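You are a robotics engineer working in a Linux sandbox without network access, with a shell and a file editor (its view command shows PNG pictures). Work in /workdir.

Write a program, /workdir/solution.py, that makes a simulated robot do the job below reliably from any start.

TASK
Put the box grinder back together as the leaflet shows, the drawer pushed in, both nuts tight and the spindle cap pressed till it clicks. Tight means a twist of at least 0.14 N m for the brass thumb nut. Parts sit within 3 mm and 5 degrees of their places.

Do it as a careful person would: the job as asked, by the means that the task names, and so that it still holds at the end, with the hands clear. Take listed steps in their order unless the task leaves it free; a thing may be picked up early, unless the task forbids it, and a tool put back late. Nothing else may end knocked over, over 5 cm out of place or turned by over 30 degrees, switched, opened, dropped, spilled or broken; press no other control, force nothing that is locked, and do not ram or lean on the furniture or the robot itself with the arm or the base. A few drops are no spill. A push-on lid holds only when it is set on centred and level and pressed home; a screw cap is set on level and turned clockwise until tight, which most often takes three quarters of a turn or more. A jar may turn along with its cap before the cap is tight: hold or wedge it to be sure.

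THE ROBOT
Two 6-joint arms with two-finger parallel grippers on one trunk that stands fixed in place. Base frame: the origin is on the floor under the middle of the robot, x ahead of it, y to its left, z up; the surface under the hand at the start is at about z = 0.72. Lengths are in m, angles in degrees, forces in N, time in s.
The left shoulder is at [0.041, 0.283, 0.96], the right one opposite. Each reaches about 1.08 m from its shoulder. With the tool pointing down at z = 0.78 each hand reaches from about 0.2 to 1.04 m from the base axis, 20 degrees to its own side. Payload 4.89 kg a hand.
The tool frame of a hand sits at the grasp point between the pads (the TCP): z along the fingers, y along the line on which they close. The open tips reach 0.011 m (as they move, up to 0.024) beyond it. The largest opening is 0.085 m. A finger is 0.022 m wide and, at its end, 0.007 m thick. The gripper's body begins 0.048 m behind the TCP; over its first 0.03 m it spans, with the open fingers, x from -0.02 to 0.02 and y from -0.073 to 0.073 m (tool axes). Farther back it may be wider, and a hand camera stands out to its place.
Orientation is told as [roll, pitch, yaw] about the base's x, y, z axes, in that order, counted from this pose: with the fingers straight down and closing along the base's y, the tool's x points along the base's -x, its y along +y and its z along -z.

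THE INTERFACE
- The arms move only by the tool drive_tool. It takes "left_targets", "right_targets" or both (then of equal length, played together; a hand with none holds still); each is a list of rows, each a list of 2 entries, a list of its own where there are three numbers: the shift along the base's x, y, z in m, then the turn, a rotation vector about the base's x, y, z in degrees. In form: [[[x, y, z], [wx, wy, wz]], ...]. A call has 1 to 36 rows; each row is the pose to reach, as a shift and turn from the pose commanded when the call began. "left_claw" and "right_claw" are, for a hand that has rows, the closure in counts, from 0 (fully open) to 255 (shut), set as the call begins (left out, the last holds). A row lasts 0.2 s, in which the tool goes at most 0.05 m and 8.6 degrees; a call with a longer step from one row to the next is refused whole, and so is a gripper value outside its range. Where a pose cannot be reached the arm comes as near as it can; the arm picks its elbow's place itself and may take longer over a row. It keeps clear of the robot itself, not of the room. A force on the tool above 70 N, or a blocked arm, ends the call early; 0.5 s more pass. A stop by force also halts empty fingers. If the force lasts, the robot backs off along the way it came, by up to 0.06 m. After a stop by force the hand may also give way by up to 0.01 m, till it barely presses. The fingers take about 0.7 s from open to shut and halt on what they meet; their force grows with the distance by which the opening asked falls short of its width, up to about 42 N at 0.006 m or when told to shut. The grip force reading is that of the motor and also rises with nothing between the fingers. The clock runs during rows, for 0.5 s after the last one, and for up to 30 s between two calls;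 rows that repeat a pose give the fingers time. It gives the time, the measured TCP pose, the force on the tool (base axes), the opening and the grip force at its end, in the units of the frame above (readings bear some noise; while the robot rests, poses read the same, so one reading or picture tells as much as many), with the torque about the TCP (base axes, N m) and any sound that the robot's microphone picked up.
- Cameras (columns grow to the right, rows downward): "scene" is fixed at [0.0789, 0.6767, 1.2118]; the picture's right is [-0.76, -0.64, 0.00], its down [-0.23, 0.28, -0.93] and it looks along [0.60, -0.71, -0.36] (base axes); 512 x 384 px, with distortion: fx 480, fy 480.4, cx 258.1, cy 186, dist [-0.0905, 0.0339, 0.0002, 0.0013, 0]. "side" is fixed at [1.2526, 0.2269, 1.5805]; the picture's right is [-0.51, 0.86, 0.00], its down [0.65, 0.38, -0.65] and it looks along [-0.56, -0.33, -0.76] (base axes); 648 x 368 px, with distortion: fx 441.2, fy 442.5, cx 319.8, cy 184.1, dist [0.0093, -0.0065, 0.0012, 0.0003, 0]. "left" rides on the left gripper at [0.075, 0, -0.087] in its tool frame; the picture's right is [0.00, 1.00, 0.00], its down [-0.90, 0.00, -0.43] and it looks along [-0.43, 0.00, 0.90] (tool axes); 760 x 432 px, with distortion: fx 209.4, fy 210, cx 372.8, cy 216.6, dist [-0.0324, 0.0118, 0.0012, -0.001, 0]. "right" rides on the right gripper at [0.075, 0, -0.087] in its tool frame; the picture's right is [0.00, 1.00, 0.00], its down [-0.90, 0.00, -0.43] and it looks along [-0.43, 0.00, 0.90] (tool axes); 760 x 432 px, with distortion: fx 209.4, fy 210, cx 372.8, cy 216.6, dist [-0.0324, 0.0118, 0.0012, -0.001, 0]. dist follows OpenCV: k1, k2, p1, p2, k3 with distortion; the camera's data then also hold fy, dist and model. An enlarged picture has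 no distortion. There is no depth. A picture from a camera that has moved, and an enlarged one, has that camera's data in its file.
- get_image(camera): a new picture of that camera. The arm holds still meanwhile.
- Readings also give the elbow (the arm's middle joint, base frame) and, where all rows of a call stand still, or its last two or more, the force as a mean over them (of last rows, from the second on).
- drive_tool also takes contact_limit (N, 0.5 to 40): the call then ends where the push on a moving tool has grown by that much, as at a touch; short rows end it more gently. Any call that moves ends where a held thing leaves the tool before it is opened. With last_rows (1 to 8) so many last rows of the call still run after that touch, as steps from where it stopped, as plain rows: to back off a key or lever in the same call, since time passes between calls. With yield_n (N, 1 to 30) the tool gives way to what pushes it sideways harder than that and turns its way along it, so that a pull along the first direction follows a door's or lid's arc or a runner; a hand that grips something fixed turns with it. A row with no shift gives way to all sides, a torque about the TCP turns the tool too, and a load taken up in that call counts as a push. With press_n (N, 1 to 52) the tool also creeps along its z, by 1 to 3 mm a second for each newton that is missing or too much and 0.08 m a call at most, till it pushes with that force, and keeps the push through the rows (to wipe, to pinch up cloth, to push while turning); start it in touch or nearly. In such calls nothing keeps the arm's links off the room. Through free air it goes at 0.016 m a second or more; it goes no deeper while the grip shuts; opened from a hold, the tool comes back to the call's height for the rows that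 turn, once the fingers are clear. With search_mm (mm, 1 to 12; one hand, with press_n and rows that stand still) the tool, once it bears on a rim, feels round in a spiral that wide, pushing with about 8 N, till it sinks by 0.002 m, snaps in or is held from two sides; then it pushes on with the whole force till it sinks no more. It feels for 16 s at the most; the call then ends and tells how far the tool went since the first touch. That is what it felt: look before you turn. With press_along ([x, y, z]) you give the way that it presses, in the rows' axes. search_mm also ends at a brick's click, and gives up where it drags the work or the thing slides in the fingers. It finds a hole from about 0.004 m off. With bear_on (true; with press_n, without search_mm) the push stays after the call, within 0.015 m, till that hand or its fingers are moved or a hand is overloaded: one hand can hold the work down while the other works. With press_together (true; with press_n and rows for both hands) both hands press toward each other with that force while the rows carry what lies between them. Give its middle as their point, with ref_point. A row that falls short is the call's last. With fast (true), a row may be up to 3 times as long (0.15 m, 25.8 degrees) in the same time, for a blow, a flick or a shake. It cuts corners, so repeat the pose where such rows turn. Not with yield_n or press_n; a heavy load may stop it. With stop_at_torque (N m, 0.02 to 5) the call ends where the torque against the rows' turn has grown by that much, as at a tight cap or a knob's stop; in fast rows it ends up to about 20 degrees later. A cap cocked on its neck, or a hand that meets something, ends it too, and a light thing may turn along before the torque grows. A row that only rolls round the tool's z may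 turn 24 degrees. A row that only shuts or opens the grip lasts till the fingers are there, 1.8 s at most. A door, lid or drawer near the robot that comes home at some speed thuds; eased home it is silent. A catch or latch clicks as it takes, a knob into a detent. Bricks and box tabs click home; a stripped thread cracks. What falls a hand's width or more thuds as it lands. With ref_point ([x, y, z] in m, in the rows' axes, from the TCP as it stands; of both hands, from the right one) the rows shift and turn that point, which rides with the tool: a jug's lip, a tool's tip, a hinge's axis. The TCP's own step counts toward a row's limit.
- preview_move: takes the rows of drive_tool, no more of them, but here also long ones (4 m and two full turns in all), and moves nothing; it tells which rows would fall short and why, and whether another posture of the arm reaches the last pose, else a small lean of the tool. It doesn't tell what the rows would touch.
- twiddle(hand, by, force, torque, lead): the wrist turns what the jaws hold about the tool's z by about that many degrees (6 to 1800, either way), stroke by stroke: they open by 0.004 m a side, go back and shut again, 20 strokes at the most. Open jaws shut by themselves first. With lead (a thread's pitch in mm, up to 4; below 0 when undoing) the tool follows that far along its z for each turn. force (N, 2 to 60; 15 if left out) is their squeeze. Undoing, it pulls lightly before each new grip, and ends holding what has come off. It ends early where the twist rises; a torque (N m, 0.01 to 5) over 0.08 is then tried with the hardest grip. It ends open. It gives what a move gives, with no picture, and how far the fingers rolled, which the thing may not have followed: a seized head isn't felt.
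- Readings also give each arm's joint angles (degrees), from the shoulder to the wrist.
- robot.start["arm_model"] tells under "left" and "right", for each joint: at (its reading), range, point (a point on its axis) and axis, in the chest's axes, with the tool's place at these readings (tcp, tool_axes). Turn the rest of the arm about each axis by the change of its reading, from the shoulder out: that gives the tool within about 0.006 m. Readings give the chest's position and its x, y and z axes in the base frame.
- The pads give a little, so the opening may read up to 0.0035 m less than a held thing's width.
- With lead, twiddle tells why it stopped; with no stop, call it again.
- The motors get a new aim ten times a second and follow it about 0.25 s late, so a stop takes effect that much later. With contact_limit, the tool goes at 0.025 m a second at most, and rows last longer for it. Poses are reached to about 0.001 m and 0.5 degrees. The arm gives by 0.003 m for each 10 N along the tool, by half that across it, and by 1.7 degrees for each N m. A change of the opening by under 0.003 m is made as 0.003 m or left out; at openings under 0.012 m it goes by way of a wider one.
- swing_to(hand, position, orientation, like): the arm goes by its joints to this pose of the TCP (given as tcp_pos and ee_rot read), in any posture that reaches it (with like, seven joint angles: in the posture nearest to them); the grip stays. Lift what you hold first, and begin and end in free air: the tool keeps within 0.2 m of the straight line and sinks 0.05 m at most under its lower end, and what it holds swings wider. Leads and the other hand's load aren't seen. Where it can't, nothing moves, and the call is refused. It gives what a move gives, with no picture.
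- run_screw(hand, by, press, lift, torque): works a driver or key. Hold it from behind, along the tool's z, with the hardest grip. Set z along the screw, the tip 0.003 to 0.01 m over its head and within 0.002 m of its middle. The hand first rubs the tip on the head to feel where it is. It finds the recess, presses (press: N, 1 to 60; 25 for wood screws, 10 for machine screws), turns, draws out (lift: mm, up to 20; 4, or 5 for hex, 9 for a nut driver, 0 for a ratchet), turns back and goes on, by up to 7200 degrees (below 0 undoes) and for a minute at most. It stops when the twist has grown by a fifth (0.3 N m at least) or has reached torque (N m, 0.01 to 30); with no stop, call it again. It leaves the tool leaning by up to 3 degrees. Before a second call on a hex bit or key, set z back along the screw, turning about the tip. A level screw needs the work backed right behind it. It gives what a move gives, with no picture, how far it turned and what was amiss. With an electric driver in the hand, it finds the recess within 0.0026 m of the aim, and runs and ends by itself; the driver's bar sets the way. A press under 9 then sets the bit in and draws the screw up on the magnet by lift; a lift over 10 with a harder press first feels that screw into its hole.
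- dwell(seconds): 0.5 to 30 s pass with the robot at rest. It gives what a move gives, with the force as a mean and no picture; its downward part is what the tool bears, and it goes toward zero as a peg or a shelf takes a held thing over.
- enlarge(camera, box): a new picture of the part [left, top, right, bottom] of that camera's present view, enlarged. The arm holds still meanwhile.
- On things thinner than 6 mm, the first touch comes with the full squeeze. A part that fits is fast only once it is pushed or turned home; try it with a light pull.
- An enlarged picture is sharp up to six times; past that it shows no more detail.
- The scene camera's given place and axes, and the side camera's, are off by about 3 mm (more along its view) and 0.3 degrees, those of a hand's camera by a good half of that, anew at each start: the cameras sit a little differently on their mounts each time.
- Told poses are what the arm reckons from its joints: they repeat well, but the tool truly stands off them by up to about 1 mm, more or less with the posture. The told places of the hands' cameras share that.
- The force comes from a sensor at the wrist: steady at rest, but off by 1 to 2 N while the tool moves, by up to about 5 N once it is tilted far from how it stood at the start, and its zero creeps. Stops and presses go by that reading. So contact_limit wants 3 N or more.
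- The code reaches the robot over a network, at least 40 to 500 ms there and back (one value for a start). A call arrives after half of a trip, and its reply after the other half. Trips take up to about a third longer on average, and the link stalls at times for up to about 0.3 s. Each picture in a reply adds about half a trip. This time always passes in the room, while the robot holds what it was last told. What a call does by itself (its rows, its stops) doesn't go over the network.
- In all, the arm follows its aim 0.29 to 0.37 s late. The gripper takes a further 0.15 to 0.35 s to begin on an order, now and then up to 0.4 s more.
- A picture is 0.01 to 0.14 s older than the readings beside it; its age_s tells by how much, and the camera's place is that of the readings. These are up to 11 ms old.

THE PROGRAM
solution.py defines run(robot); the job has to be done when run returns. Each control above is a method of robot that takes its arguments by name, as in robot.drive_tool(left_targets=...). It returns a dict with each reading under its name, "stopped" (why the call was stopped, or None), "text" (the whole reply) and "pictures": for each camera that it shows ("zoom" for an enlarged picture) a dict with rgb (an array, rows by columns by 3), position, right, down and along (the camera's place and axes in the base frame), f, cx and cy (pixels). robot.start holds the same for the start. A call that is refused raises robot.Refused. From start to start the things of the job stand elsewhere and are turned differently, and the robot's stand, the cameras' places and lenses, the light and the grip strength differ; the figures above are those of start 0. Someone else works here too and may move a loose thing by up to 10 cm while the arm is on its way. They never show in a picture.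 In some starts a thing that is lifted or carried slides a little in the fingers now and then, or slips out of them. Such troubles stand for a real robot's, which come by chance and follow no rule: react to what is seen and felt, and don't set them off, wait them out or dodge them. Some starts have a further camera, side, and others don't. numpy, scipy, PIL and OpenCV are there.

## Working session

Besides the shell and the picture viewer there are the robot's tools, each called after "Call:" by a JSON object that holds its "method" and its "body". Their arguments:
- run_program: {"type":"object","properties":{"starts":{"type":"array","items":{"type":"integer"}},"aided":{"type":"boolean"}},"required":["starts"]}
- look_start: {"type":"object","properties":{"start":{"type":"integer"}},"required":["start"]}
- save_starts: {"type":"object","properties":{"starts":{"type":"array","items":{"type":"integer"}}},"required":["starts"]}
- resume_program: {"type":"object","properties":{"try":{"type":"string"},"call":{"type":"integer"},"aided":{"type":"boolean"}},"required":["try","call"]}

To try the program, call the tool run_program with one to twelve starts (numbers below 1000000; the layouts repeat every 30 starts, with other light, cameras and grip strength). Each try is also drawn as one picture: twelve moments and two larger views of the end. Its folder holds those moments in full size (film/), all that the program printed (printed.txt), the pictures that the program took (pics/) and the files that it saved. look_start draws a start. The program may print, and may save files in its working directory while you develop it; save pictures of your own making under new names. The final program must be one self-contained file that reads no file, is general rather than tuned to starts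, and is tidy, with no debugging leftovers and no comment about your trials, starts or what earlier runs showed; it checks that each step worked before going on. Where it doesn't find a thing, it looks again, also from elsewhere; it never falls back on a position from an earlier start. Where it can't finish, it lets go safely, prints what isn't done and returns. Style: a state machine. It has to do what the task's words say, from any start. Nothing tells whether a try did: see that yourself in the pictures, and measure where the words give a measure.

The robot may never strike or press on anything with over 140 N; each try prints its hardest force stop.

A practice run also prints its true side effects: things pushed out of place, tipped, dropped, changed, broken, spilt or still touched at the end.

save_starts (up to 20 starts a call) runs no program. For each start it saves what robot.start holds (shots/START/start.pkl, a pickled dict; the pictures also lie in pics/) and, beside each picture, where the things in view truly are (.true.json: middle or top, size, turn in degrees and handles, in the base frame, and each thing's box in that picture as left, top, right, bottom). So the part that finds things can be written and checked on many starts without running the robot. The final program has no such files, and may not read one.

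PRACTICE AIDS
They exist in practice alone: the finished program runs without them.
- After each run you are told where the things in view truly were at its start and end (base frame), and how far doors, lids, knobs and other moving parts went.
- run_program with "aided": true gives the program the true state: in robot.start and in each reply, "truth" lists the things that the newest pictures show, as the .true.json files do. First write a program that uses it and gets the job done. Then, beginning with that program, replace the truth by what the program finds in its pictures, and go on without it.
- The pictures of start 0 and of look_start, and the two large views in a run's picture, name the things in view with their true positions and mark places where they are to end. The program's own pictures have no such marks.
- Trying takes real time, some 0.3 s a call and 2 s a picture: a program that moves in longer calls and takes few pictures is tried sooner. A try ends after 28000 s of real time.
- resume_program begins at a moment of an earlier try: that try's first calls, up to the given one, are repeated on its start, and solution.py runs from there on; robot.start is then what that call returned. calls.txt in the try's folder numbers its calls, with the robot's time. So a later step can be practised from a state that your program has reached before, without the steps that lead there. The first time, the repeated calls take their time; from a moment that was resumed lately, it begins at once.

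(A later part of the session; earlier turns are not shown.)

```bash
cd /workdir && cat src/d_arm.py src/h_plan.py
```

```text
# ---------------------------------------------------------------- the arms

ROW_SHIFT, ROW_TURN, MOST_ROWS = .04, 8.0, 36


class Trouble(Exception):
    """A step did not work out."""


class Lost(Trouble):
    """Something can't be found, however long it is looked for."""


class Arm:
    """One arm with its gripper and its camera."""

    def __init__(self, robot, name):
        self.robot, self.name = robot, name
        model = robot.start['arm_model'][name]
        point, axis = np.array(model['point']), np.array(model['axis'])
        self.side = axis[0, 2]
        self.base = robot.start['chest position'] + point[0]
        self.upper, self.fore = (np.linalg.norm(np.cross(point[i] - point[j], axis[1])) for i, j in ((3, 1), (4, 3)))
        self.offset = (point[5] - point[0]) @ axis[1]
        self.wrist = abs((point[6] - point[5]) @ axis[5])
        self.hand = abs((model['tcp'] - point[5]) @ axis[6])
        self.limits = np.array(model['range'])[[0, 1, 3, 4, 5, 6]]
        self.parking = pose((.42, -.4 * self.side, 1.05), DOWN)
        self.neighbour = self.bones(self.parking) * [1, -1, 1]      # the other arm, parked while this one works
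        self.lens = robot.start['pictures'][name]
        self.read(robot.start)
        self.aim = self.pose                    # the pose last commanded, around which the tool comes to rest
        self.told_mounts = [inv(self.pose) @ camera_pose(self.lens)]
        self.mount = self.told_mounts[0]        # the camera in the tool frame
        self.tint = None                        # the colour of the work board in its pictures
        self.held = None                        # the thing between the fingers
        self.heard_click = False

    def read(self, reply):
        R = Rotation.from_euler('xyz', reply[self.name + '_ee_rot'], degrees=True).as_matrix() @ DOWN
        self.pose = self.reading = pose(reply[self.name + '_tcp_pos'], R)
        self.width = reply[self.name + '_gripper_width']
        self.force = np.array(reply.get(self.name + '_mean force', reply[self.name + '_force']))
        self.reply = reply

    def call(self, control, **arguments):
        self.read(getattr(self.robot, control)(**arguments))
        self.aim = self.pose
        self.heard_click |= bool(re.search('heard:.*(click|snap)', self.reply['text']))
        if self.held and (self.width < .002 or 'left the tool' in self.reply['text']):
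            thing, self.held = self.held, None
            thing.attach(None)
            raise Trouble(f'the {thing.name} has slipped out of the fingers')
        return self.reply

    # ------------------------------------------------------------ kinematics

    def posture(self, T):
        """Joint angles, and the places of elbow, wrist joints and flange, at a tool pose; None if out of reach."""
        t = T[:3, 2]
        inner = T[:3, 3] - self.hand * t
        v = inner - self.base
        if np.hypot(*v[:2]) < .25:
            return None
        azimuth = np.arctan2(v[1], v[0]) - np.arcsin(self.offset / np.hypot(*v[:2]))
        e = np.array([np.cos(azimuth), np.sin(azimuth), 0])
        n = np.array([-e[1], e[0], 0])
        roll = unit([-t[2] * n[1], t[2] * n[0], t[0] * n[1] - t[1] * n[0]])
        outer = inner - self.wrist * roll
        out, up = (outer - self.base) @ e, outer[2] - self.base[2]
        bend = (out ** 2 + up ** 2 - self.upper ** 2 - self.fore ** 2) / (2 * self.upper * self.fore)
        if abs(bend) > np.cos(np.radians(16)) or abs(t @ n) > .9:
            return None
        elbow = np.arccos(bend)
        lift = np.arctan2(out, up) - np.arctan2(self.fore * np.sin(elbow), self.upper + self.fore * bend)
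        pitch = np.arctan2(-roll[2], roll @ e)
        spin = np.arctan2(roll @ T[:3, 1], -roll @ T[:3, 0])
        q = np.degrees([self.side * azimuth, lift, elbow, lift + elbow - pitch,
                        np.pi / 2 - self.side * np.arcsin(t @ n), self.side * spin])
        if (q < self.limits[:, 0] + 4).any() or (q > self.limits[:, 1] - 4).any():
            return None
        joint = self.base + self.upper * (np.sin(lift) * e + np.cos(lift) * Z)
        return q, np.array([joint, outer - self.offset * n, outer, inner, T[:3, 3] - .19 * t])

    def bones(self, T):
        """Points along the whole arm at a tool pose."""
        joints = np.vstack([self.base, self.posture(T)[1], T[:3, 3]])
        return np.linspace(joints[:-1], joints[1:], 8).reshape(-1, 3)

    def reaches(self, T):
        return self.posture(T) is not None

    def wrist_turn(self, T):
        """How far the wrist is turned at a tool pose; inf unless the arm reaches it with a little to spare."""
        posture = self.posture(shifted(T, .006 * unit(T[:3, 3] - self.base)))
        return abs(posture[0][5]) if posture and abs(posture[0][5]) < 168 else np.inf

    @functools.lru_cache(None)
    def range_at(self, height):
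        """How far from the shoulder the tool gets at this height when it points down."""
        return max(d for d in np.arange(.4, 1.2, .005)
                   if self.reaches(pose([self.base[0] + d, self.base[1], height], DOWN)))

    def bearing(self, point):
        """The heading from the shoulder to a point."""
        return heading(point - self.base)

    def line(self, start, goal, shift=ROW_SHIFT, pivot=np.zeros(3)):
        """Poses from start to goal, rolling the way that the wrist allows; None if they are out of reach.
        The pivot, a point of the tool frame, goes in a straight line."""
        swing = turn_of(turn_between(start[:3, 2], goal[:3, 2]))
        roll = heading((turn(swing) @ start[:3, :3]).T @ goal[:3, 0])
        a, b = apply(start, pivot), apply(goal, pivot)
        for spin in (roll, roll - np.copysign(360, roll)):
            n = int(np.ceil(max(1, np.linalg.norm(b - a) / shift, np.hypot(spin, np.linalg.norm(swing)) / ROW_TURN)))
            path = []
            for s in np.arange(n + 1) / n:
                R = turn(s * swing) @ start[:3, :3] @ turn(s * spin * Z)
                path.append(pose(a + s * (b - a) - R @ pivot, R))
            postures = [self.posture(T) for T in path]
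            if all(postures[1:]) and np.abs(np.diff([p[0][5] for p in postures if p])).max(initial=0) < 90:
                return path[1:]
        return None

    # ------------------------------------------------------------ motion

    def rows(self, path):
        return [[(T[:3, 3] - self.aim[:3, 3]).tolist(), turn_of(T[:3, :3] @ self.aim[:3, :3].T).tolist()] for T in path]

    def follow(self, path, opening=None, **options):
        """Drive through these poses; tells why the arm stopped early, or None."""
        if opening is not None:
            options[self.name + '_claw'] = int(np.clip(round(254 * (1 - opening / OPEN)), 0, 255))
        while path:
            rows = list(itertools.takewhile(lambda row: np.linalg.norm(row[1]) < 170, self.rows(path[:MOST_ROWS])))
            if self.call('drive_tool', **{self.name + '_targets': rows}, **options)['stopped'] or 'press_n' in options:
                return self.reply['stopped']
            end, path = path[len(rows) - 1], path[len(rows):]
            if np.linalg.norm((end - self.pose)[:3, 3]) > .007 or turn_size(end, self.pose) > 4:
                return 'it does not get there'
            self.aim = mean_pose([end] * 3 + [self.pose]) if np.linalg.norm(rows[-1][0]) > .004 else end
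        return None

    def move(self, goal, speed=.2, **options):
        """Go straight to a pose."""
        pivot = self.held.placing[:3, 3] if self.held else np.zeros(3)
        path = self.line(self.aim, goal, min(ROW_SHIFT, speed * .2), pivot)
        if path is None:
            raise Trouble(f'the {self.name} arm does not reach there')
        return self.follow(path + [goal], **options)

    def set_opening(self, width):
        self.follow([self.aim], opening=width)

    def roll(self, T, end, opening, **options):
        """Set the opening, then roll round the z axis of a nearby pose, to this angle from it."""
        start = heading((inv(T) @ self.aim)[:3, 0])
        angles = np.linspace(start, end, int(abs(end - start) / 21) + 2)
        return self.follow([self.aim] + [T @ pose(R=turn(a * Z)) for a in angles], opening, **options)

    # ------------------------------------------------------------ the camera

    def picture(self, points, zoom=6.0):
        """An enlarged picture that shows all these points."""
        q = apply(inv(self.pose @ self.mount), points)
        q = q[:, :2] / np.maximum(q[:, 2:], .02)
        r2 = np.minimum((q * q).sum(1, keepdims=True), 3)
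        uv = q * (1 + self.lens['dist'][0] * r2 + self.lens['dist'][1] * r2 * r2) * self.lens['f']
        uv += [self.lens['cx'], self.lens['cy']]
        size = np.array(self.lens['rgb'].shape[1::-1])
        lo, hi = np.clip(uv.min(0), 0, size), np.clip(uv.max(0), 0, size)
        half = size / 2 * min(1, max(1 / zoom, *((hi - lo) / size)))
        middle = np.clip((lo + hi) / 2, half, size - half)
        box = [int(round(v)) for v in (*(middle - half), *(middle + half))]
        data = self.robot.enlarge(camera=self.name, box=box)['pictures']['zoom']
        self.told_mounts.append(inv(self.reading) @ camera_pose(data))
        self.pose = camera_pose(data) @ inv(mean_pose(self.told_mounts))
        return self.view(data, self.pose)

    def view(self, data, T):
        held = [(self.held.shape, T @ self.held.placing)] if self.held else []
        return View(data, T @ self.mount, [(gripper_shape(round(self.width / MM), False), T)] + held, self.tint)

    def picture_of(self, point, radius):
        across = (self.pose @ self.mount)[:3, :2].T * radius
        return self.picture(point + np.vstack([across, -across]))

    def calibrate(self):
        """Learn from a picture of the open fingers how the camera really sits."""
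        tip, side = tip_reach(OPEN), OPEN / 2 + .012
        corners = [[.011, side, tip + .005], [.011, -side, tip - .055], [.011, side, tip - .055]]
        view = self.picture(apply(self.pose, corners))
        view.solids = []
        self.mount = true_mount(view, self.pose, (self.width + OPEN) / 2)


# ---------------------------------------------------------------- planning grips and places

Grip = collections.namedtuple('Grip', 'point width spins depth cost')
Hold = collections.namedtuple('Hold', 'tool width cost')
Seat = collections.namedtuple('Seat', 'places yaws way entry lead short lean')

# Where a part may be pinched: a point and the width there, the turns of the closing line about the part's z,
# and how far the finger tips reach past the point (mm, degrees). A makeshift grip can drag a part but not lift it.
MAKESHIFT = 20
GRIPS = dict(box=[Grip((0, 0, 73.5), 55.7, [a + b for a in (0, 180) for b in range(-45, 46, 15)], 4.5, 0)],
             drawer=[Grip((0, -18, 32), 70, (90, 270), 7, 0)],
             ring=[Grip((0, 0, 16), 40, range(15, 180, 30), 4, 0), Grip((0, 0, 10), 40, (90,), 4, 2),
                   Grip((0, 0, 6), 40, (15, 165), 4, 3)],
             spindle=[Grip((0, 0, 40), 13, (0,), 6, 0), Grip((0, 0, 45), 13, (0,), 5, .5),
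                      Grip((0, 0, 10.5), 24.2, (0,), 7, MAKESHIFT), Grip((0, 0, 58), 7.8, (0,), 4, MAKESHIFT),
                      Grip((0, 0, 2), 5, (0,), 3, MAKESHIFT + 4), Grip((0, 0, 84), 4.7, (0,), 3, MAKESHIFT + 4)],
             hopper=[Grip((0, 0, 38), 17, (0,), 5.5, 0)],
             nut=[Grip((0, 0, 9), 21.8, (0,), 5, 0), Grip((0, 0, 6), 21.8, (0,), 3, 2)],
             crank=[Grip((0, 0, 7.5), 17.8, (0, 180), 5, 0), Grip((72, 0, 18), 22, range(0, 360, 15), 6, 2),
                    Grip((72, 0, 10), 22, (0, 180), 5, 3)],
             cap=[Grip((0, 0, 6), 18, (0,), 3.5, 0)])
LOOKS_ALIKE = dict(box=360, drawer=360, ring=180, spindle=15, hopper=180, nut=15, crank=360, cap=15)  # after this turn

# For a part that can't be laid on its side once it lies upside down: its directions that point up
# when it leans far enough to topple there.
TOPPLES = dict(crank=[(.17, y, -.72) for y in (-.67, .67)])

# Where a part belongs in the box's frame, at which turns, and the way in; how far out it first touches, how far out
# it is clear of everything, and how far out it may be let go (mm); how much the tool may lean from its axis (degrees).
SEATS = dict(drawer=Seat([(0, -21.5, BOX_FLOOR)], (0,), Y, 85, 116, 3, 25),
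             ring=Seat([(0, 0, BOX_TOP)], (0, 180), -Z, 10, 36, 1.3, 20),
             spindle=Seat([(0, 0, 58)], range(0, 360, 15), -Z, 20, 45, 1.5, 62),
             hopper=Seat([(0, 0, 77.3)], (45, 225), -Z, 36, 82, 1.3, 20),
             nut=Seat([(STUD, STUD, 81.5), (-STUD, -STUD, 81.5)], range(0, 360, 15), -Z, 12, 50, 7.5, 4),
             crank=Seat([(0, 0, 121.5)], range(0, 360, 90), -Z, 25, 42, 1.3, 20),
             cap=Seat([(0, 0, 137)], range(0, 360, 15), -Z, 9, 31, 3.5, 20))
MOST_TILT = 62          # of the tool, from pointing down
MOST_SWEEP = 160        # of the wrist in one stroke
TRUNK_ROOM = .32        # how far the wrist should stay from the robot's own axis
APPROACH, LIFT = .045, .03


class Goal:
    """A place for a part, in the frame of its host if it has one, and the way out from there."""

    def __init__(self, host, placing, out, cost=0.0):
        self.host, self.placing, self.out, self.cost = host, placing, out, cost

    def pose(self, share=0.0):
        T = shifted(self.placing, share * self.out)
        return self.host.pose @ T if self.host else T


def opening_for(width):
    return min(OPEN, width + .012)


@functools.lru_cache(None)
def holds_of(kind):
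    """The poses of the tool in a part's frame at which it can pinch the part, the handiest first."""
    holds = []
    for grip in GRIPS[kind]:
        leans = np.arange(-180, 180, 7.5 if kind == 'spindle' else 15)
        if kind in ('box', 'drawer', 'hopper'):
            leans = (0, 10, -10, 20, -20)
        for spin, lean, side, share in itertools.product(grip.spins, leans, (0, 4, -4), (1, .6, .2)):
            R = turn(spin * Z) @ turn(lean * Y) @ DOWN
            tcp = np.array(grip.point) * MM + R @ [side * MM, 0, grip.depth * share * MM - tip_reach(grip.width * MM)]
            cost = grip.cost + abs(lean) / 40 + abs(side) / 4 + 2 * (1 - share)
            holds.append(Hold(pose(tcp, R), grip.width * MM, cost + (kind == 'ring') * abs(wrap(spin, 180)) / 60))
    return sorted(holds, key=lambda hold: hold.cost)


@functools.lru_cache(None)
def fits_between_pads(kind, i):
    hold = holds_of(kind)[i]
    points = apply(inv(hold.tool), SHAPES[kind].skin)
    return all(gripper_shape(round(width / MM)).distance(points).min() > .7 * MM
               for width in (hold.width + .003, opening_for(hold.width)))


def can_seat(kind, tool):
    """Whether a part can be put in with the tool at this pose in its frame."""
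    on_axis = dict(nut=1.5, crank=20).get(kind, np.inf) * MM
    return angle(tool[:3, 2], -Z) < SEATS[kind].lean and np.hypot(*tool[:2, 3]) < on_axis


def sits(thing):
    """Whether a part on the box is in its place."""
    seat, T = SEATS[thing.kind], thing.placing
    yaw = min(abs(wrap(heading(T[:3, 0]) - yaw)) for yaw in seat.yaws) if len(seat.yaws) <= 2 else 0
    return np.linalg.norm(T[:3, 3] / MM - seat.places, axis=1).min() < 2.3 and max(yaw, angle(T[:3, 2], Z)) < 4


class Planner:
    def __init__(self, world, arms):
        self.world, self.arms = world, arms
        self.hemmed_in = []     # parts that can't be gripped, perhaps for the box

    def room_for(self, *things):
        return Room(self.world, [t for t in self.world.things.values() if t in things or t.host in things])

    def loose_parts(self):
        return [t for t in self.world.things.values() if t.kind in SEATS and t.host is None and t.pose is not None]

    # ------------------------------------------------------------ places

    def seats(self, thing):
        """The poses in which a part may be let go on the box."""
        seat, box = SEATS[thing.kind], self.world['box']
        if thing.kind == 'drawer':
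            return [Goal(box, pose(MM * (seat.places[0] - out * seat.way)),
                         MM * ((out - seat.lead) * seat.way + 4 * Z), (out - 36) / 3)
                    for out in range(36, 47, 2)]
        if thing.kind in ('crank', 'cap'):
            bearer, top = ('spindle', .08) if thing.kind == 'crank' else ('crank', .014)
            under = self.world[bearer].placing
            place = [*apply(under, top * Z)[:2], seat.places[0][2] * MM]
            return [Goal(box, pose(place, turn(yaw * Z)), seat.lead * MM * Z, abs(yaw) / 90 * (thing.kind == 'crank'))
                    for yaw in wrap(heading(under[:3, 0]) + np.array(seat.yaws))]
        taken = [t.placing[:3, 3] for t in self.world.things.values()
                 if t.kind == thing.kind and t.host is box and t is not thing]
        places = [p for p in np.array(seat.places) * MM if all(np.linalg.norm(p - q) > .03 for q in taken)]
        return [Goal(box, pose(p, turn(yaw * Z)), -seat.way * seat.lead * MM) for p in places for yaw in seat.yaws]

    def plan_of_others(self, thing):
        """Where the other things stand, seen from above."""
        points = self.room_for(thing).points
        return np.unique(np.round(points[points[:, 2] < self.world.table + .2, :2] / .006), axis=0) * .006

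    def level_spots(self, radius, rim):
        """Places on the board, or on the table within some distance of its near edge, with this much level room."""
        x, y = np.mgrid[-.15 - rim:.15:.015, -.3:.301:.015].reshape(2, -1)
        spots = apply(self.world.board, np.stack([x, y, 0 * x], 1))
        spots = spots[np.abs(self.world.off_board(spots)) > radius]
        spots[:, 2] = self.world.floor(spots)
        return spots

    def free_spot(self, thing):
        """A roomy place to set a part down, which both arms reach easily."""
        spots = self.level_spots(thing.shape.radius + .012, thing.shape.radius + .07)
        room = cKDTree(self.plan_of_others(thing)).query(spots[:, :2])[0]
        stretch = np.max([np.linalg.norm((spots - arm.base)[:, :2], axis=1) for arm in self.arms], axis=0)
        return spots[np.argmax(np.minimum(room, .16) - np.maximum(stretch - .76, 0) - .1 * stretch)]

    def rests(self, thing, attitudes):
        """Poses in which to set a part down for a new grip, for some attitudes with their costs."""
        spot, shape, goals = self.free_spot(thing), thing.shape, []
        for R, cost in attitudes:
            T = self.world.resting(shape, pose(spot - R @ shape.middle, R))
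            goals += [Goal(None, shifted(T, drop * MM * Z), LIFT * Z, cost + drop / 2) for drop in (0, 1.5, 3, 4.5)]
        return goals

    def workable(self, B, others, spare=0.0):
        """Whether the drawer has a free way into the box at this pose, and the arms reach the places of all parts."""
        todo = self.loose_parts()
        if any(np.linalg.norm(thing.middle - B[:3, 3]) < .27 + spare for thing in self.hemmed_in):
            return False
        if self.world['drawer'] in todo:
            x, y = ((others - B[:2, 3]) @ B[:2, :2]).T
            if ((np.abs(x) < .062 + spare) & (y < 0) & (y > -.205 - spare)).any():
                return False
        for thing in todo:
            seat = SEATS[thing.kind]
            arm = min(self.arms, key=lambda arm: np.linalg.norm(thing.middle - arm.base))
            for place in seat.places:
                point = apply(B, MM * (place - seat.lead * seat.way + GRIPS[thing.kind][0].point)) + .025 * Z
                if np.hypot(*(point - arm.base)[:2]) > arm.range_at(round(point[2], 2)) - .01 - spare:
                    return False
        return True

    def box_should_move(self):
        """Whether the box stands badly for the work, can still be taken by its collar, and has a better place."""
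        box = self.world['box']
        if self.world['spindle'].host is box or any(self.world.over_box(thing.middle) for thing in self.loose_parts()):
            return False
        self.hemmed_in = [thing for thing in self.loose_parts() if not self.any_pick(thing)]
        others = self.room_for(box, self.world['drawer']).points[:, :2]
        return not self.workable(box.pose, others) and bool(self.box_places())

    def box_places(self, most=6):
        """Poses of the box that suit the rest of the work, the least change first."""
        world, box = self.world, self.world['box']
        others = self.plan_of_others(box)
        in_the_way = self.room_for(box, world['drawer']).points[::3, :2]
        spots = np.vstack([box.pose[:3, 3], self.level_spots(.066, .1)])
        spots = spots[cKDTree(others).query(spots[:, :2])[0] > .085]
        yaws = np.arange(-180, 180, 15)
        costs = np.linalg.norm(spots - box.pose[:3, 3], axis=1) / .04 + np.maximum(np.abs(spots[:, 1]) - .15, 0) / .01
        costs = (costs + 6 * (world.off_board(spots) > 0))[:, None] + np.abs(yaws) / 90
        corners = np.array(list(itertools.product((-1, 1), (-1, 1), (0,)))) * BOX_SIDE * MM
        goals = []
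        for i, j in zip(*np.unravel_index(np.argsort(costs, axis=None), costs.shape)):
            B = pose(spots[i], turn((heading(box.pose[:3, 0]) + yaws[j]) * Z))
            beyond = np.maximum(np.abs((others - B[:2, 3]) @ B[:2, :2]) - BOX_SIDE * MM, 0)
            beside = np.linalg.norm(beyond, axis=1).min()
            if np.ptp(world.floor(apply(B, corners))) == 0 and beside > .022 and self.workable(B, in_the_way, .012):
                goals.append(Goal(None, B, .01 * Z, costs[i, j] + max(0, .05 - beside) / .01))
                if len(goals) >= 20 * most:
                    break
        return sorted(goals, key=lambda goal: goal.cost)[:most]

    def choices(self, thing):
        """Lists of goals for a thing, the best first: its own places; then, for a new grip, a roomy spot where it
        stands upright, lies with its top toward the robot, leans so that it topples the right way, or lies as it is."""
        if thing.kind == 'box':
            yield self.box_places()
            return
        yield self.seats(thing)
        if thing.kind != 'spindle':
            yield self.rests(thing, [(turn(yaw * Z), 0) for yaw in range(0, 360, 15)])
        sides = [turn_between(unit(up), Z) for up, _ in RESTS[thing.kind] if abs(up[2]) < .5]
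        flips = (0, 180) if LOOKS_ALIKE[thing.kind] <= 180 else (0,)
        yield self.rests(thing, [(turn((180 + yaw - heading(R[:, 2])) * Z) @ R @ turn(flip * Z), abs(yaw) / 30)
                                 for R in sides for flip in flips for yaw in range(-90, 91, 15)])
        leaning = [turn_between(unit(up), Z) for up in TOPPLES.get(thing.kind, ()) if thing.pose[2, 2] < -.5]
        for attitudes in (leaning, [thing.pose[:3, :3]]):
            yield self.rests(thing, [(turn(yaw * Z) @ R, 0) for R in attitudes for yaw in range(0, 360, 30)])

    # ------------------------------------------------------------ grips

    def strain(self, arm, T, width):
        """How awkward a tool pose is for the arm; inf if it is out of reach or too low."""
        tilt = angle(T[:3, 2], -Z)
        if tilt > MOST_TILT:
            return np.inf
        hull = np.vstack([gripper_shape(round(w / MM)).hull for w in (width, opening_for(width))])
        points = apply(T, hull)
        if (points[:, 2] - self.world.floor(points, .002) < MM + .05 * (tip_reach(width) - hull[:, 2])).any():
            return np.inf
        cramped = max(0, TRUNK_ROOM - np.hypot(*apply(T, -arm.hand * Z)[:2]))
        return (tilt / 35) ** 2 + arm.wrist_turn(T) / 150 + cramped / .02

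    def easiest(self, room, arm, width, options):
        """Of some options (item, cost, tool poses, wanted clearance), the cheapest free one and its cost."""
        strained = [(cost + self.strain(arm, poses[0], width), item, poses, wanted)
                    for item, cost, poses, wanted in options]
        best = np.inf, None
        for cost, item, poses, wanted in sorted(strained, key=first):
            if cost >= best[0]:
                break
            gap = np.inf if max(map(arm.wrist_turn, poses)) < np.inf else 0
            for T in poses:
                gap = min(gap, room.gap(arm, T, opening_for(width), .012) if gap > MM else 0)
            if gap > MM:
                best = min(best, (cost + max(0, wanted - gap) / .003, item), key=first)
        return best

    def best_goal(self, room, arm, thing, tool, width, goals):
        """The goal to which a part is most easily brought with the tool at this pose in its frame, and the cost."""
        retreat = tool @ pose(-APPROACH * Z)
        options = [(goal, goal.cost, [goal.pose(s) @ tool for s in (0, 1, .5)] + [goal.pose() @ retreat],
                    0 if goal.host else .01)
                   for goal in goals if not goal.host or can_seat(thing.kind, tool)]
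        return self.easiest(room, arm, width, options)

    def best_pick(self, room, arm, thing, hold):
        """The look-alike pose of a part at which a hold is most easily taken, and the cost."""
        T = thing.pose
        if LOOKS_ALIKE[thing.kind] < 90:
            T = T @ pose(R=turn(heading(T[2, :3]) * Z))
        options = []
        for spin in range(0, 360, LOOKS_ALIKE[thing.kind]):
            alike = T @ pose(R=turn(spin * Z))
            tool = alike @ hold.tool
            ways = (0 * Z, -APPROACH * tool[:3, 2], -APPROACH / 2 * tool[:3, 2], LIFT * Z)
            options.append((alike, 0, [shifted(tool, way) for way in ways], .01))
        return self.easiest(room, arm, hold.width, options)

    def any_pick(self, thing, makeshift=False):
        """The first arm, hold and look-alike pose with which a part can be gripped at all; None if there is none."""
        room = self.room_for(thing)
        for (i, hold), arm in itertools.product(enumerate(holds_of(thing.kind)), self.arms):
            if makeshift == (hold.cost >= MAKESHIFT):
                alike = self.best_pick(room, arm, thing, hold)[1]
                if alike is not None and fits_between_pads(thing.kind, i):
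                    return arm, i, alike
        return None

    def plan_pick(self, thing, shunned=()):
        """The arm, the hold and the thing's look-alike pose for a pick that brings the work furthest."""
        room, picks = self.room_for(thing), {}
        for goals in filter(None, self.choices(thing)):
            best, least = (np.inf, None), min(goal.cost for goal in goals)
            for (i, hold), arm in itertools.product(enumerate(holds_of(thing.kind)), self.arms):
                cost = hold.cost + 2 * np.linalg.norm(thing.middle - arm.base) + 3 * shunned.count((arm, i))
                if hold.cost >= MAKESHIFT or cost + least >= best[0] - .3:
                    continue
                if (arm, i) not in picks:
                    picks[arm, i] = self.best_pick(room, arm, thing, hold)
                cost += picks[arm, i][0]
                if cost + least < best[0] and fits_between_pads(thing.kind, i):
                    cost += self.best_goal(room, arm, thing, hold.tool, hold.width, goals)[0]
                    best = min(best, (cost, (arm, i, picks[arm, i][1])), key=first)
            if best[1]:
                return best[1]
        pick = self.any_pick(thing, makeshift=True)
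        if pick is None:
            raise Trouble(f'there is no way to take hold of the {thing.name}')
        return pick

    def plan_place(self, arm, may_seat):
        """Where to bring the held thing, as it now sits between the pads."""
        thing = arm.held
        room = self.room_for(thing)
        for goals in self.choices(thing):
            allowed = [g for g in goals if may_seat or not g.host]
            goal = self.best_goal(room, arm, thing, inv(thing.placing), arm.width, allowed)[1]
            if goal:
                return goal
        raise Trouble(f'there is no place for the {thing.name}')

    def plan_reach(self, near_arm, thing, paths, width, away):
        """The arm, and which of some tool paths in the box's frame, with which to work on a part there."""
        room, B = self.room_for(thing), self.world['box'].pose
        for arm in sorted(self.arms, key=lambda arm: arm is not near_arm):
            options = [(path, turn_size(B @ path[0], arm.pose) / 90,
                        [B @ shifted(T, k * away) for k in (0, 1) for T in path], 0)
                       for path in paths]
            path = self.easiest(room, arm, max(0, width - .012), options)[1]
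            if path:
                return arm, path
        raise Trouble(f'there is no way to get at the {thing.name}')

    def plan_sweep(self, arm, thing, tool, width):
        """From which angle to which the tool can roll round a part, starting from this pose."""
        room = self.room_for(thing)

        def free(a):
            T = tool @ pose(R=turn(a * Z))
            return arm.wrist_turn(T) < np.inf and room.gap(arm, T, width) > MM

        back, on = (10 * len(list(itertools.takewhile(free, range(step, 20 * step, step)))) for step in (-10, 10))
        if back + on < 40:
            raise Trouble(f'there is no room to turn the {thing.name}')
        start = -min(back, max(MOST_SWEEP / 2, MOST_SWEEP - on))
        return start, min(on, start + MOST_SWEEP)
```

```bash
cd /workdir && cat src/i_job.py
```

```text
# ---------------------------------------------------------------- the job

ORDER = ('drawer', 'ring', 'spindle', 'hopper', 'first nut', 'second nut', 'crank', 'cap')
FASTENED = ('drawer', 'nut', 'cap')     # parts that need more than being set in their places
MOST_EFFORTS = 18       # picks and troubles with any one part
PITCH = 1.0             # of the studs' thread, mm
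RING_NUDGE = MM * np.array([-.4, .3, 0])      # from where the hand's camera sees the collar's bore to it, tool frame
NUT_TORQUE = .2
NUT_LOOSE = .026        # the opening at which the fingers go round a nut, clear of the hopper
State = enum.Enum('State', 'SURVEY CHOOSE PICK DRAG CARRY SET_DOWN INSERT FASTEN VERIFY ALIGN INSPECT '
                           'RECOVER GIVE_UP FINISH END')


class Job:
    """A state machine: each state is a method that returns the next state, or raises Trouble."""

    def __init__(self, robot):
        self.world = World()
        self.arms = [Arm(robot, 'left'), Arm(robot, 'right')]
        self.lookout = Lookout(robot, self.world, self.arms)
        self.planner = Planner(self.world, self.arms)
        self.box = self.world['box']
        self.arm, self.thing, self.goal = self.arms[0], None, None
        self.clear = None       # while the hand is among things, the free pose that it came from
        self.failed = None      # the state in which the last trouble came up
        self.efforts = collections.Counter()
        self.shunned = []       # holds that did not work, each with the place where the part then was
        self.mishaps = 0        # with the present grip
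        self.aligned = False    # the crank has been seen to point the way that the leaflet shows

    def run(self):
        state = State.SURVEY
        while state is not State.END:
            try:
                state = getattr(self, state.name.lower())()
            except Exception as trouble:        # whatever goes wrong, the hands have to come free
                print(f'{state.name.lower()}: {trouble}')
                self.efforts[self.thing] += 1
                hopeless = isinstance(trouble, Lost) or self.efforts[self.thing] > MOST_EFFORTS
                last_steps = {State.GIVE_UP: State.FINISH, State.FINISH: State.END}
                self.failed, state = state, last_steps.get(state, State.GIVE_UP if hopeless else State.RECOVER)

    # ------------------------------------------------------------ states

    def survey(self):
        """Find the work board and all the parts."""
        for _ in range(3):
            missing = self.lookout.survey()
            if not missing:
                self.lookout.locate(self.box)
                self.world.level_by(self.box.pose[:3, 3])
                return State.CHOOSE
        raise Lost('not found: ' + ', '.join(missing))

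    def choose(self):
        """Settle on the next part, or on the box if that stands badly, and measure where it is."""
        thing = next((self.world[name] for name in ORDER if not self.world[name].done), None)
        if thing is None:
            return State.INSPECT if self.aligned else State.ALIGN
        self.thing = thing
        if self.efforts[thing] > MOST_EFFORTS:
            return State.GIVE_UP
        if thing.host is self.box and thing.kind in FASTENED:
            return State.FASTEN
        if thing.kind == 'crank' and thing.host is None:
            self.lookout.find_square()
        if thing.host is None:
            self.lookout.locate(thing)
        if self.efforts[self.box] < 5 and self.planner.box_should_move():
            self.thing = self.box
            self.lookout.locate(self.box)
        return State.PICK

    def pick(self):
        thing = self.thing
        self.efforts[thing] += 1
        shunned = [(arm, i) for arm, i, place in self.shunned if np.linalg.norm(place - thing.middle) < .008]
        arm, i, thing.pose = self.planner.plan_pick(thing, shunned)
        self.shunned.append((arm, i, thing.middle))
        self.arm, hold = self.lookout.use(arm), holds_of(thing.kind)[i]
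        self.approach(thing.pose @ hold.tool @ pose(-APPROACH * Z), opening_for(hold.width))
        if not self.lookout.recheck(arm, thing):
            raise Trouble(f'the {thing.name} is no longer where it was')
        grasp = thing.pose @ hold.tool
        self.go(grasp @ pose(-.025 * Z))
        self.go(grasp, contact_limit=6)
        miss = apply(inv(grasp), arm.pose[:3, 3]) * [1, 0, 1]
        arm.set_opening(0)
        if abs(arm.width - hold.width + .0015) > .003:
            raise Trouble(f'the fingers did not close on the {thing.name}')
        self.shunned.pop()
        lift = .01 if thing is self.box else SEATS[thing.kind].lead * MM if thing.host else LIFT
        arm.held, thing.host, thing.placing = thing, arm, shifted(inv(hold.tool), -miss)
        if hold.cost >= MAKESHIFT:
            return State.DRAG
        self.clear, self.mishaps = shifted(arm.aim, lift * Z), 0
        self.go(self.clear, contact_limit=25 if thing is self.box else 8)
        self.clear = None
        return State.CARRY

    def drag(self):
        """Draw a part toward the board by the end that is within reach."""
        arm, room = self.arm, self.planner.room_for(self.thing)
        way = unit((self.world.board - arm.aim)[:3, 3] * [1, 1, 0])
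        path = [shifted(arm.aim, far * MM * way + MM * Z) for far in range(5, 81, 5)]
        arm.follow(list(itertools.takewhile(lambda T: room.gap(arm, T, OPEN) > .005, path)), contact_limit=4)
        self.let_go(None)
        return State.CHOOSE

    def carry(self):
        """Bring the held part to its place on the box if the grip allows that, else to where it can be gripped anew."""
        arm = self.arm
        self.goal = self.planner.plan_place(arm, self.lookout.check_grip(arm) and self.mishaps < 3)
        if self.goal.host and not self.lookout.sight_box(arm, self.tool_for(self.goal.pose())[:3, :3]):
            self.lookout.locate(self.box)
            raise Trouble('the box was no longer where it had been')
        self.approach(self.tool_for(self.goal.pose(1)))
        return State.INSERT if self.goal.host else State.SET_DOWN

    def set_down(self):
        arm, thing = self.arm, self.thing
        self.lookout.check_grip(arm)
        self.lower(self.world.headroom(thing.shape, thing.pose))
        if thing is self.box:
            self.lookout.locate(thing)
        return State.CHOOSE

    def insert(self):
        arm, thing = self.arm, self.thing
        self.lookout.recheck(arm, self.box, (.4, .4, .3, .15, .15, .3))
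        if not self.mind_grip():
            raise Trouble(f'the {thing.name} does not show between the fingers')
        self.clear, arm.heard_click = self.tool_for(self.goal.pose(1)), False
        if not (self.slide_in() if thing.kind == 'drawer' else self.sink_in()):
            raise Trouble(f'the {thing.name} does not go in')
        if thing.kind != 'nut':
            self.let_go(self.box)
            thing.placing[2, 3] = max(thing.placing[2, 3], self.goal.placing[2, 3])
        return State.FASTEN if thing.kind in FASTENED else State.VERIFY

    def fasten(self):
        dict(drawer=self.push_drawer, nut=self.tighten_nut, cap=self.press_cap)[self.thing.kind]()
        return State.VERIFY

    def verify(self):
        """See that the part sits in its place."""
        arm, thing, lookout = self.arm, self.thing, self.lookout
        plain = (thing.kind not in FASTENED and lookout.recheck(arm, self.box) and lookout.recheck(arm, thing)
                 and sits(thing))
        if not (plain or lookout.inspect(thing) or lookout.inspect(thing)):
            thing.attach(None)
            raise Trouble(f'the {thing.name} does not show on the box')
        if not sits(thing) or thing.kind in FASTENED and not thing.fast:
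            raise Trouble(f'the {thing.name} is not yet home')
        thing.done = True
        return State.CHOOSE

    def align(self):
        """Turn the crank till it points the way that the leaflet shows."""
        self.thing = crank = self.world['crank']
        self.lookout.find_crank()
        off = heading(crank.placing[:3, 0])
        self.aligned = abs(off) < 2.5
        if not self.aligned:
            self.efforts[crank] += 1
            self.lead_crank(np.clip(-off, -70, 70))
        return State.CHOOSE if self.efforts[crank] <= MOST_EFFORTS else State.GIVE_UP

    def inspect(self):
        """The drawer is the only part that nothing holds: see that it has stayed in."""
        self.thing = drawer = self.world['drawer']
        drawer.done = not self.lookout.inspect(drawer) or sits(drawer)
        return State.FINISH if drawer.done else State.CHOOSE

    def recover(self):
        """Get the hand free, and go on from how things now stand."""
        thing = self.thing
        self.withdraw()
        if thing is None:
            return State.SURVEY
        if self.box.pose is None:
            self.lookout.locate(self.box)
        if self.arm.held:
            self.mishaps += 1
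            return State.CARRY
        if thing.host is None and self.failed is State.INSERT:
            thing.attach(self.box)
        if thing.host is self.box and self.failed in (State.PICK, State.INSERT, State.FASTEN):
            return State.VERIFY
        if thing.host is None and thing.pose is not None:
            thing.pose = self.world.resting(thing.shape, thing.pose)
        return State.CHOOSE

    def give_up(self):
        """Put down whatever is held."""
        arm = self.arm
        self.withdraw()
        if arm.held:
            with contextlib.suppress(Trouble):
                self.approach(self.tool_for(self.planner.plan_place(arm, False).pose(1)))
        if arm.held:
            self.lower(self.world.headroom(arm.held.shape, arm.held.pose))
        return State.FINISH

    def finish(self):
        undone = [name for name in ORDER if not self.world[name].done] + ['the turn of the crank'] * (not self.aligned)
        print('not done: ' + ', '.join(undone) if undone else 'the grinder is together')
        for arm in self.arms:
            self.lookout.park(arm)
        return State.END

    # ------------------------------------------------------------ putting in

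    def shortfall(self):
        """How far the held part still has to go into its seat, in mm."""
        return (self.goal.placing - inv(self.box.pose) @ self.thing.pose)[:3, 3] @ SEATS[self.thing.kind].way / MM

    def mind_grip(self):
        """Measure the grip once more; tells whether the part shows. One that has slid far needs a new plan."""
        thing = self.thing
        planned = apply(thing.placing, thing.shape.hull)
        shows = self.lookout.check_grip(self.arm)
        if np.abs(apply(thing.placing, thing.shape.hull) - planned).max() > .002:
            raise Trouble(f'the {thing.name} has slid in the fingers')
        return shows

    def slide_in(self):
        """Bring the drawer up to the opening, try it a little to all sides if it butts, and let the walls guide it."""
        arm, seat, axes = self.arm, SEATS['drawer'], self.box.pose[:3, :3] * MM
        before = self.box.pose @ pose(MM * (seat.places[0] - (seat.entry + 4) * Y))
        self.go(self.tool_for(shifted(before, axes @ (4 * Z))), contact_limit=6)
        for side, up in ((0, 0), (.8, 0), (-.8, 0), (0, -.9), (0, .9), (1.4, -.6), (-1.4, -.6)):
            self.go(self.tool_for(shifted(before, axes @ [side, 0, up])), speed=.02)
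            if not arm.move(shifted(arm.aim, axes @ (14 * Y)), speed=.005, contact_limit=4.5, yield_n=2):
                arm.move(shifted(arm.aim, axes @ (self.shortfall() * Y)), speed=.015, contact_limit=7, yield_n=2)
                return self.shortfall() < seat.short
            if side == 0:
                self.mind_grip()
        return False

    def sink_in(self):
        """Lower the held part into its seat. Where it bears on a rim, try it to all sides, then feel for the way in."""
        arm, seat, up = self.arm, SEATS[self.thing.kind], self.box.pose[:3, 2] * MM
        nudge, left = pose(RING_NUDGE * (self.thing.kind == 'ring')), seat.entry + 2
        shifts = [(size * MM * turn((way + 72 * size) * Z) @ X, 0) for size in (.6, 1.1) for way in range(0, 720, 144)]
        twists = [(0 * X, yaw) for yaw in (6, -6, 12, -12, 18, -18) if self.thing.kind == 'crank']
        for count, (shift, yaw) in enumerate([(0 * X, 0)] + shifts[:5] + twists + shifts[5:]):
            aim = shifted(self.tool_for(self.goal.pose() @ pose(R=turn(yaw * Z))) @ nudge, shift)
            self.go(shifted(aim, (left + 2) * up), contact_limit=8)
            arm.move(shifted(aim, -up), speed=.007, contact_limit=4)
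            left = self.shortfall()
            if left <= seat.short:
                return True
            if count % 5 == 0:
                self.mind_grip()
        for force in (8, 12, 18):
            self.hold_still(press_n=force, search_mm=3, press_along=unit(-up).tolist())
            if self.shortfall() > seat.short:
                arm.move(shifted(arm.aim, -(self.shortfall() + 1) * up), speed=.007, contact_limit=4)
            if self.shortfall() <= seat.short:
                return True
        return False

    # ------------------------------------------------------------ fastening

    def push_drawer(self):
        """Push on the knob with the shut fingers."""
        drawer = self.thing
        out = max(0, SEATS['drawer'].places[0][1] - drawer.placing[1, 3] / MM)
        touch = pose(MM * (SEATS['drawer'].places[0] + np.array([0, -KNOB_END - 11, 16])) + tip_reach(0) * Z)
        tools = [[touch @ pose(R=turn(yaw * Z) @ DOWN)] for yaw in (90, 270)]
        tool, = self.take_up(tools, 0, MM * np.array([0, -out - 12, 50]))
        way = self.box.pose[:3, 1] * MM
        self.go(shifted(tool, -(out + 12) * way), contact_limit=5)
        self.go(shifted(tool, -4 * way), contact_limit=5)
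        self.arm.move(shifted(tool, 2.5 * way), speed=.005, contact_limit=3)
        drawer.placing, drawer.fast = pose(np.array(SEATS['drawer'].places[0]) * MM), True
        self.go(shifted(tool, -10 * way))
        self.leave(shifted(tool, .07 * Z - 10 * way))
        self.arm.set_opening(OPEN)

    def tighten_nut(self):
        """Turn it down stroke by stroke, till two of three fresh grips in a row meet the torque."""
        nut, hold, seat = self.thing, holds_of('nut')[0], SEATS['nut']
        if not self.arm.held:
            tools = [[pose(nut.placing[:3, 3], turn(yaw * Z)) @ hold.tool] for yaw in seat.yaws]
            self.go(*self.take_up(tools, opening_for(hold.width), APPROACH * Z), contact_limit=5)
        arm = self.arm
        nut.attach(self.box)
        arm.held = None
        yaw = heading((inv(self.box.pose) @ arm.aim @ inv(hold.tool))[:3, 0])
        nut.placing = pose(nut.placing[:3, 3], turn(yaw * Z))
        home, met = seat.places[0][2] * MM, collections.deque(maxlen=3)
        lowest = shifted(nut.pose, (home - nut.placing[2, 3]) * Z) @ hold.tool
        start, end = self.planner.plan_sweep(arm, nut, lowest, NUT_LOOSE)
        for _ in range(int(8 * 360 / (end - start))):
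            arm.roll(nut.pose @ hold.tool, start, NUT_LOOSE)
            stopped = arm.roll(nut.pose @ hold.tool, end, 0, stop_at_torque=NUT_TORQUE)
            if abs(arm.width - hold.width) > .003:
                raise Trouble(f'the fingers did not close on the {nut.name}')
            met.append('torque' in (stopped or ''))
            nut.fast = sum(met) == 2
            if nut.fast:
                break
            nut.placing[2, 3] = max(home, nut.placing[2, 3] - PITCH * MM * (end - start) / 360)
        arm.set_opening(NUT_LOOSE)
        self.leave(arm.aim @ pose(-APPROACH * Z))

    def press_cap(self):
        """Press on its top with the shut fingers."""
        cap = self.thing
        top = cap.placing[:3, 3] + CAP_HEIGHT * MM * Z + tip_reach(0) * Z
        tool, = self.take_up([[pose(top, turn(yaw * Z) @ DOWN)] for yaw in range(0, 360, 15)], 0, .03 * Z)
        arm = self.arm
        arm.move(tool, contact_limit=4)
        for rows, force in ((15, 40), (30, 52)):
            self.hold_still(rows, press_n=force)
            cap.fast = any(arm.heard_click for arm in self.arms)
            if cap.fast:
                break
        cap.placing[2, 3] = SEATS['cap'].places[0][2] * MM
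        arm.move(shifted(arm.aim, .02 * Z), speed=.05)      # the arm has given under the push, so this falls short
        self.leave(shifted(tool, APPROACH * Z))
        arm.set_opening(OPEN)

    def lead_crank(self, swing):
        """Lead the knob round between loose fingers. Shutting them at the end sets it exactly."""
        crank = self.thing
        hub, width = crank.placing[:3, 3], GRIPS['crank'][1].width * MM
        level = pose(hub, turn(heading(crank.placing[:3, 0]) * Z))
        tools = [level @ hold.tool for hold in holds_of('crank')
                 if hold.width == width and hold.cost < 3 and abs(hold.tool[1, 1]) > .99]
        angles = np.linspace(0, swing, int(abs(swing) / 5) + 2)
        arcs = [[turned(tool, turn(a * Z), hub) for a in angles] for tool in tools]
        arc = self.take_up(arcs, opening_for(width), APPROACH * Z)
        self.go(arc[0], contact_limit=5)
        self.clear = shifted(arc[-1], APPROACH * Z)
        if self.arm.follow(arc + arc[-1:], contact_limit=6):
            raise Trouble('the crank does not turn')
        self.arm.set_opening(width - .002)
        self.arm.set_opening(opening_for(width))
        crank.placing = turned(crank.placing, turn(swing * Z), hub)
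        self.leave(self.clear)

    # ------------------------------------------------------------ small moves

    def tool_for(self, T):
        """The tool pose that has the held thing at T."""
        return T @ inv(self.arm.held.placing)

    def go(self, T, **options):
        stopped = self.arm.move(T, **options)
        if stopped:
            raise Trouble(f'the {self.arm.name} arm was stopped: {stopped}')

    def hold_still(self, rows=2, **options):
        return self.arm.follow([self.arm.aim] * rows, **options)

    def approach(self, T, opening=None):
        travel(self.world, self.arm, T, opening)
        self.clear = T

    def leave(self, T):
        self.go(T, speed=.08)
        self.clear = None

    def take_up(self, paths, opening, away):
        """Bring a hand near the start of the handiest of some tool paths in the box's frame, and return that path."""
        arm, path = self.planner.plan_reach(self.arm, self.thing, paths, opening, away)
        self.arm = self.lookout.use(arm)
        self.approach(self.box.pose @ shifted(path[0], away), opening)
        return [self.box.pose @ T for T in path]

    def let_go(self, host):
        arm = self.arm
        arm.held.attach(host)
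        arm.held = None
        arm.set_opening(opening_for(arm.width))
        self.leave(arm.aim @ pose(-APPROACH * Z))

    def lower(self, height):
        """Set the held thing down on what lies about this far below it."""
        arm, thing, start = self.arm, self.arm.held, self.arm.aim
        for width in (arm.width, opening_for(arm.width)):
            height = min(height, self.world.headroom(gripper_shape(round(width / MM)), start) - .002)
        if height < .005 or not arm.move(shifted(start, (.004 - height) * Z), contact_limit=4):
            arm.move(shifted(start, -(height + .002) * Z), speed=.005, contact_limit=3)
        self.let_go(None)
        thing.pose = self.world.resting(thing.shape, thing.pose)

    def withdraw(self):
        """Take the hand straight back to where it was last free. A part that sticks is left where it is."""
        arm, clear = self.arm, self.clear
        self.clear = None
        if arm.held and clear is not None and arm.move(clear, contact_limit=25 if arm.held is self.box else 8):
            near_box = np.linalg.norm((arm.held.middle - self.box.middle)[:2]) < .1 and arm.held is not self.box
            self.let_go(self.box if near_box else None)
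        elif not arm.held and clear is not None:
            arm.set_opening(opening_for(arm.width))
            arm.move(clear, contact_limit=8)
        if not arm.held:
            arm.set_opening(OPEN)


def run(robot):
    Job(robot).run()
```

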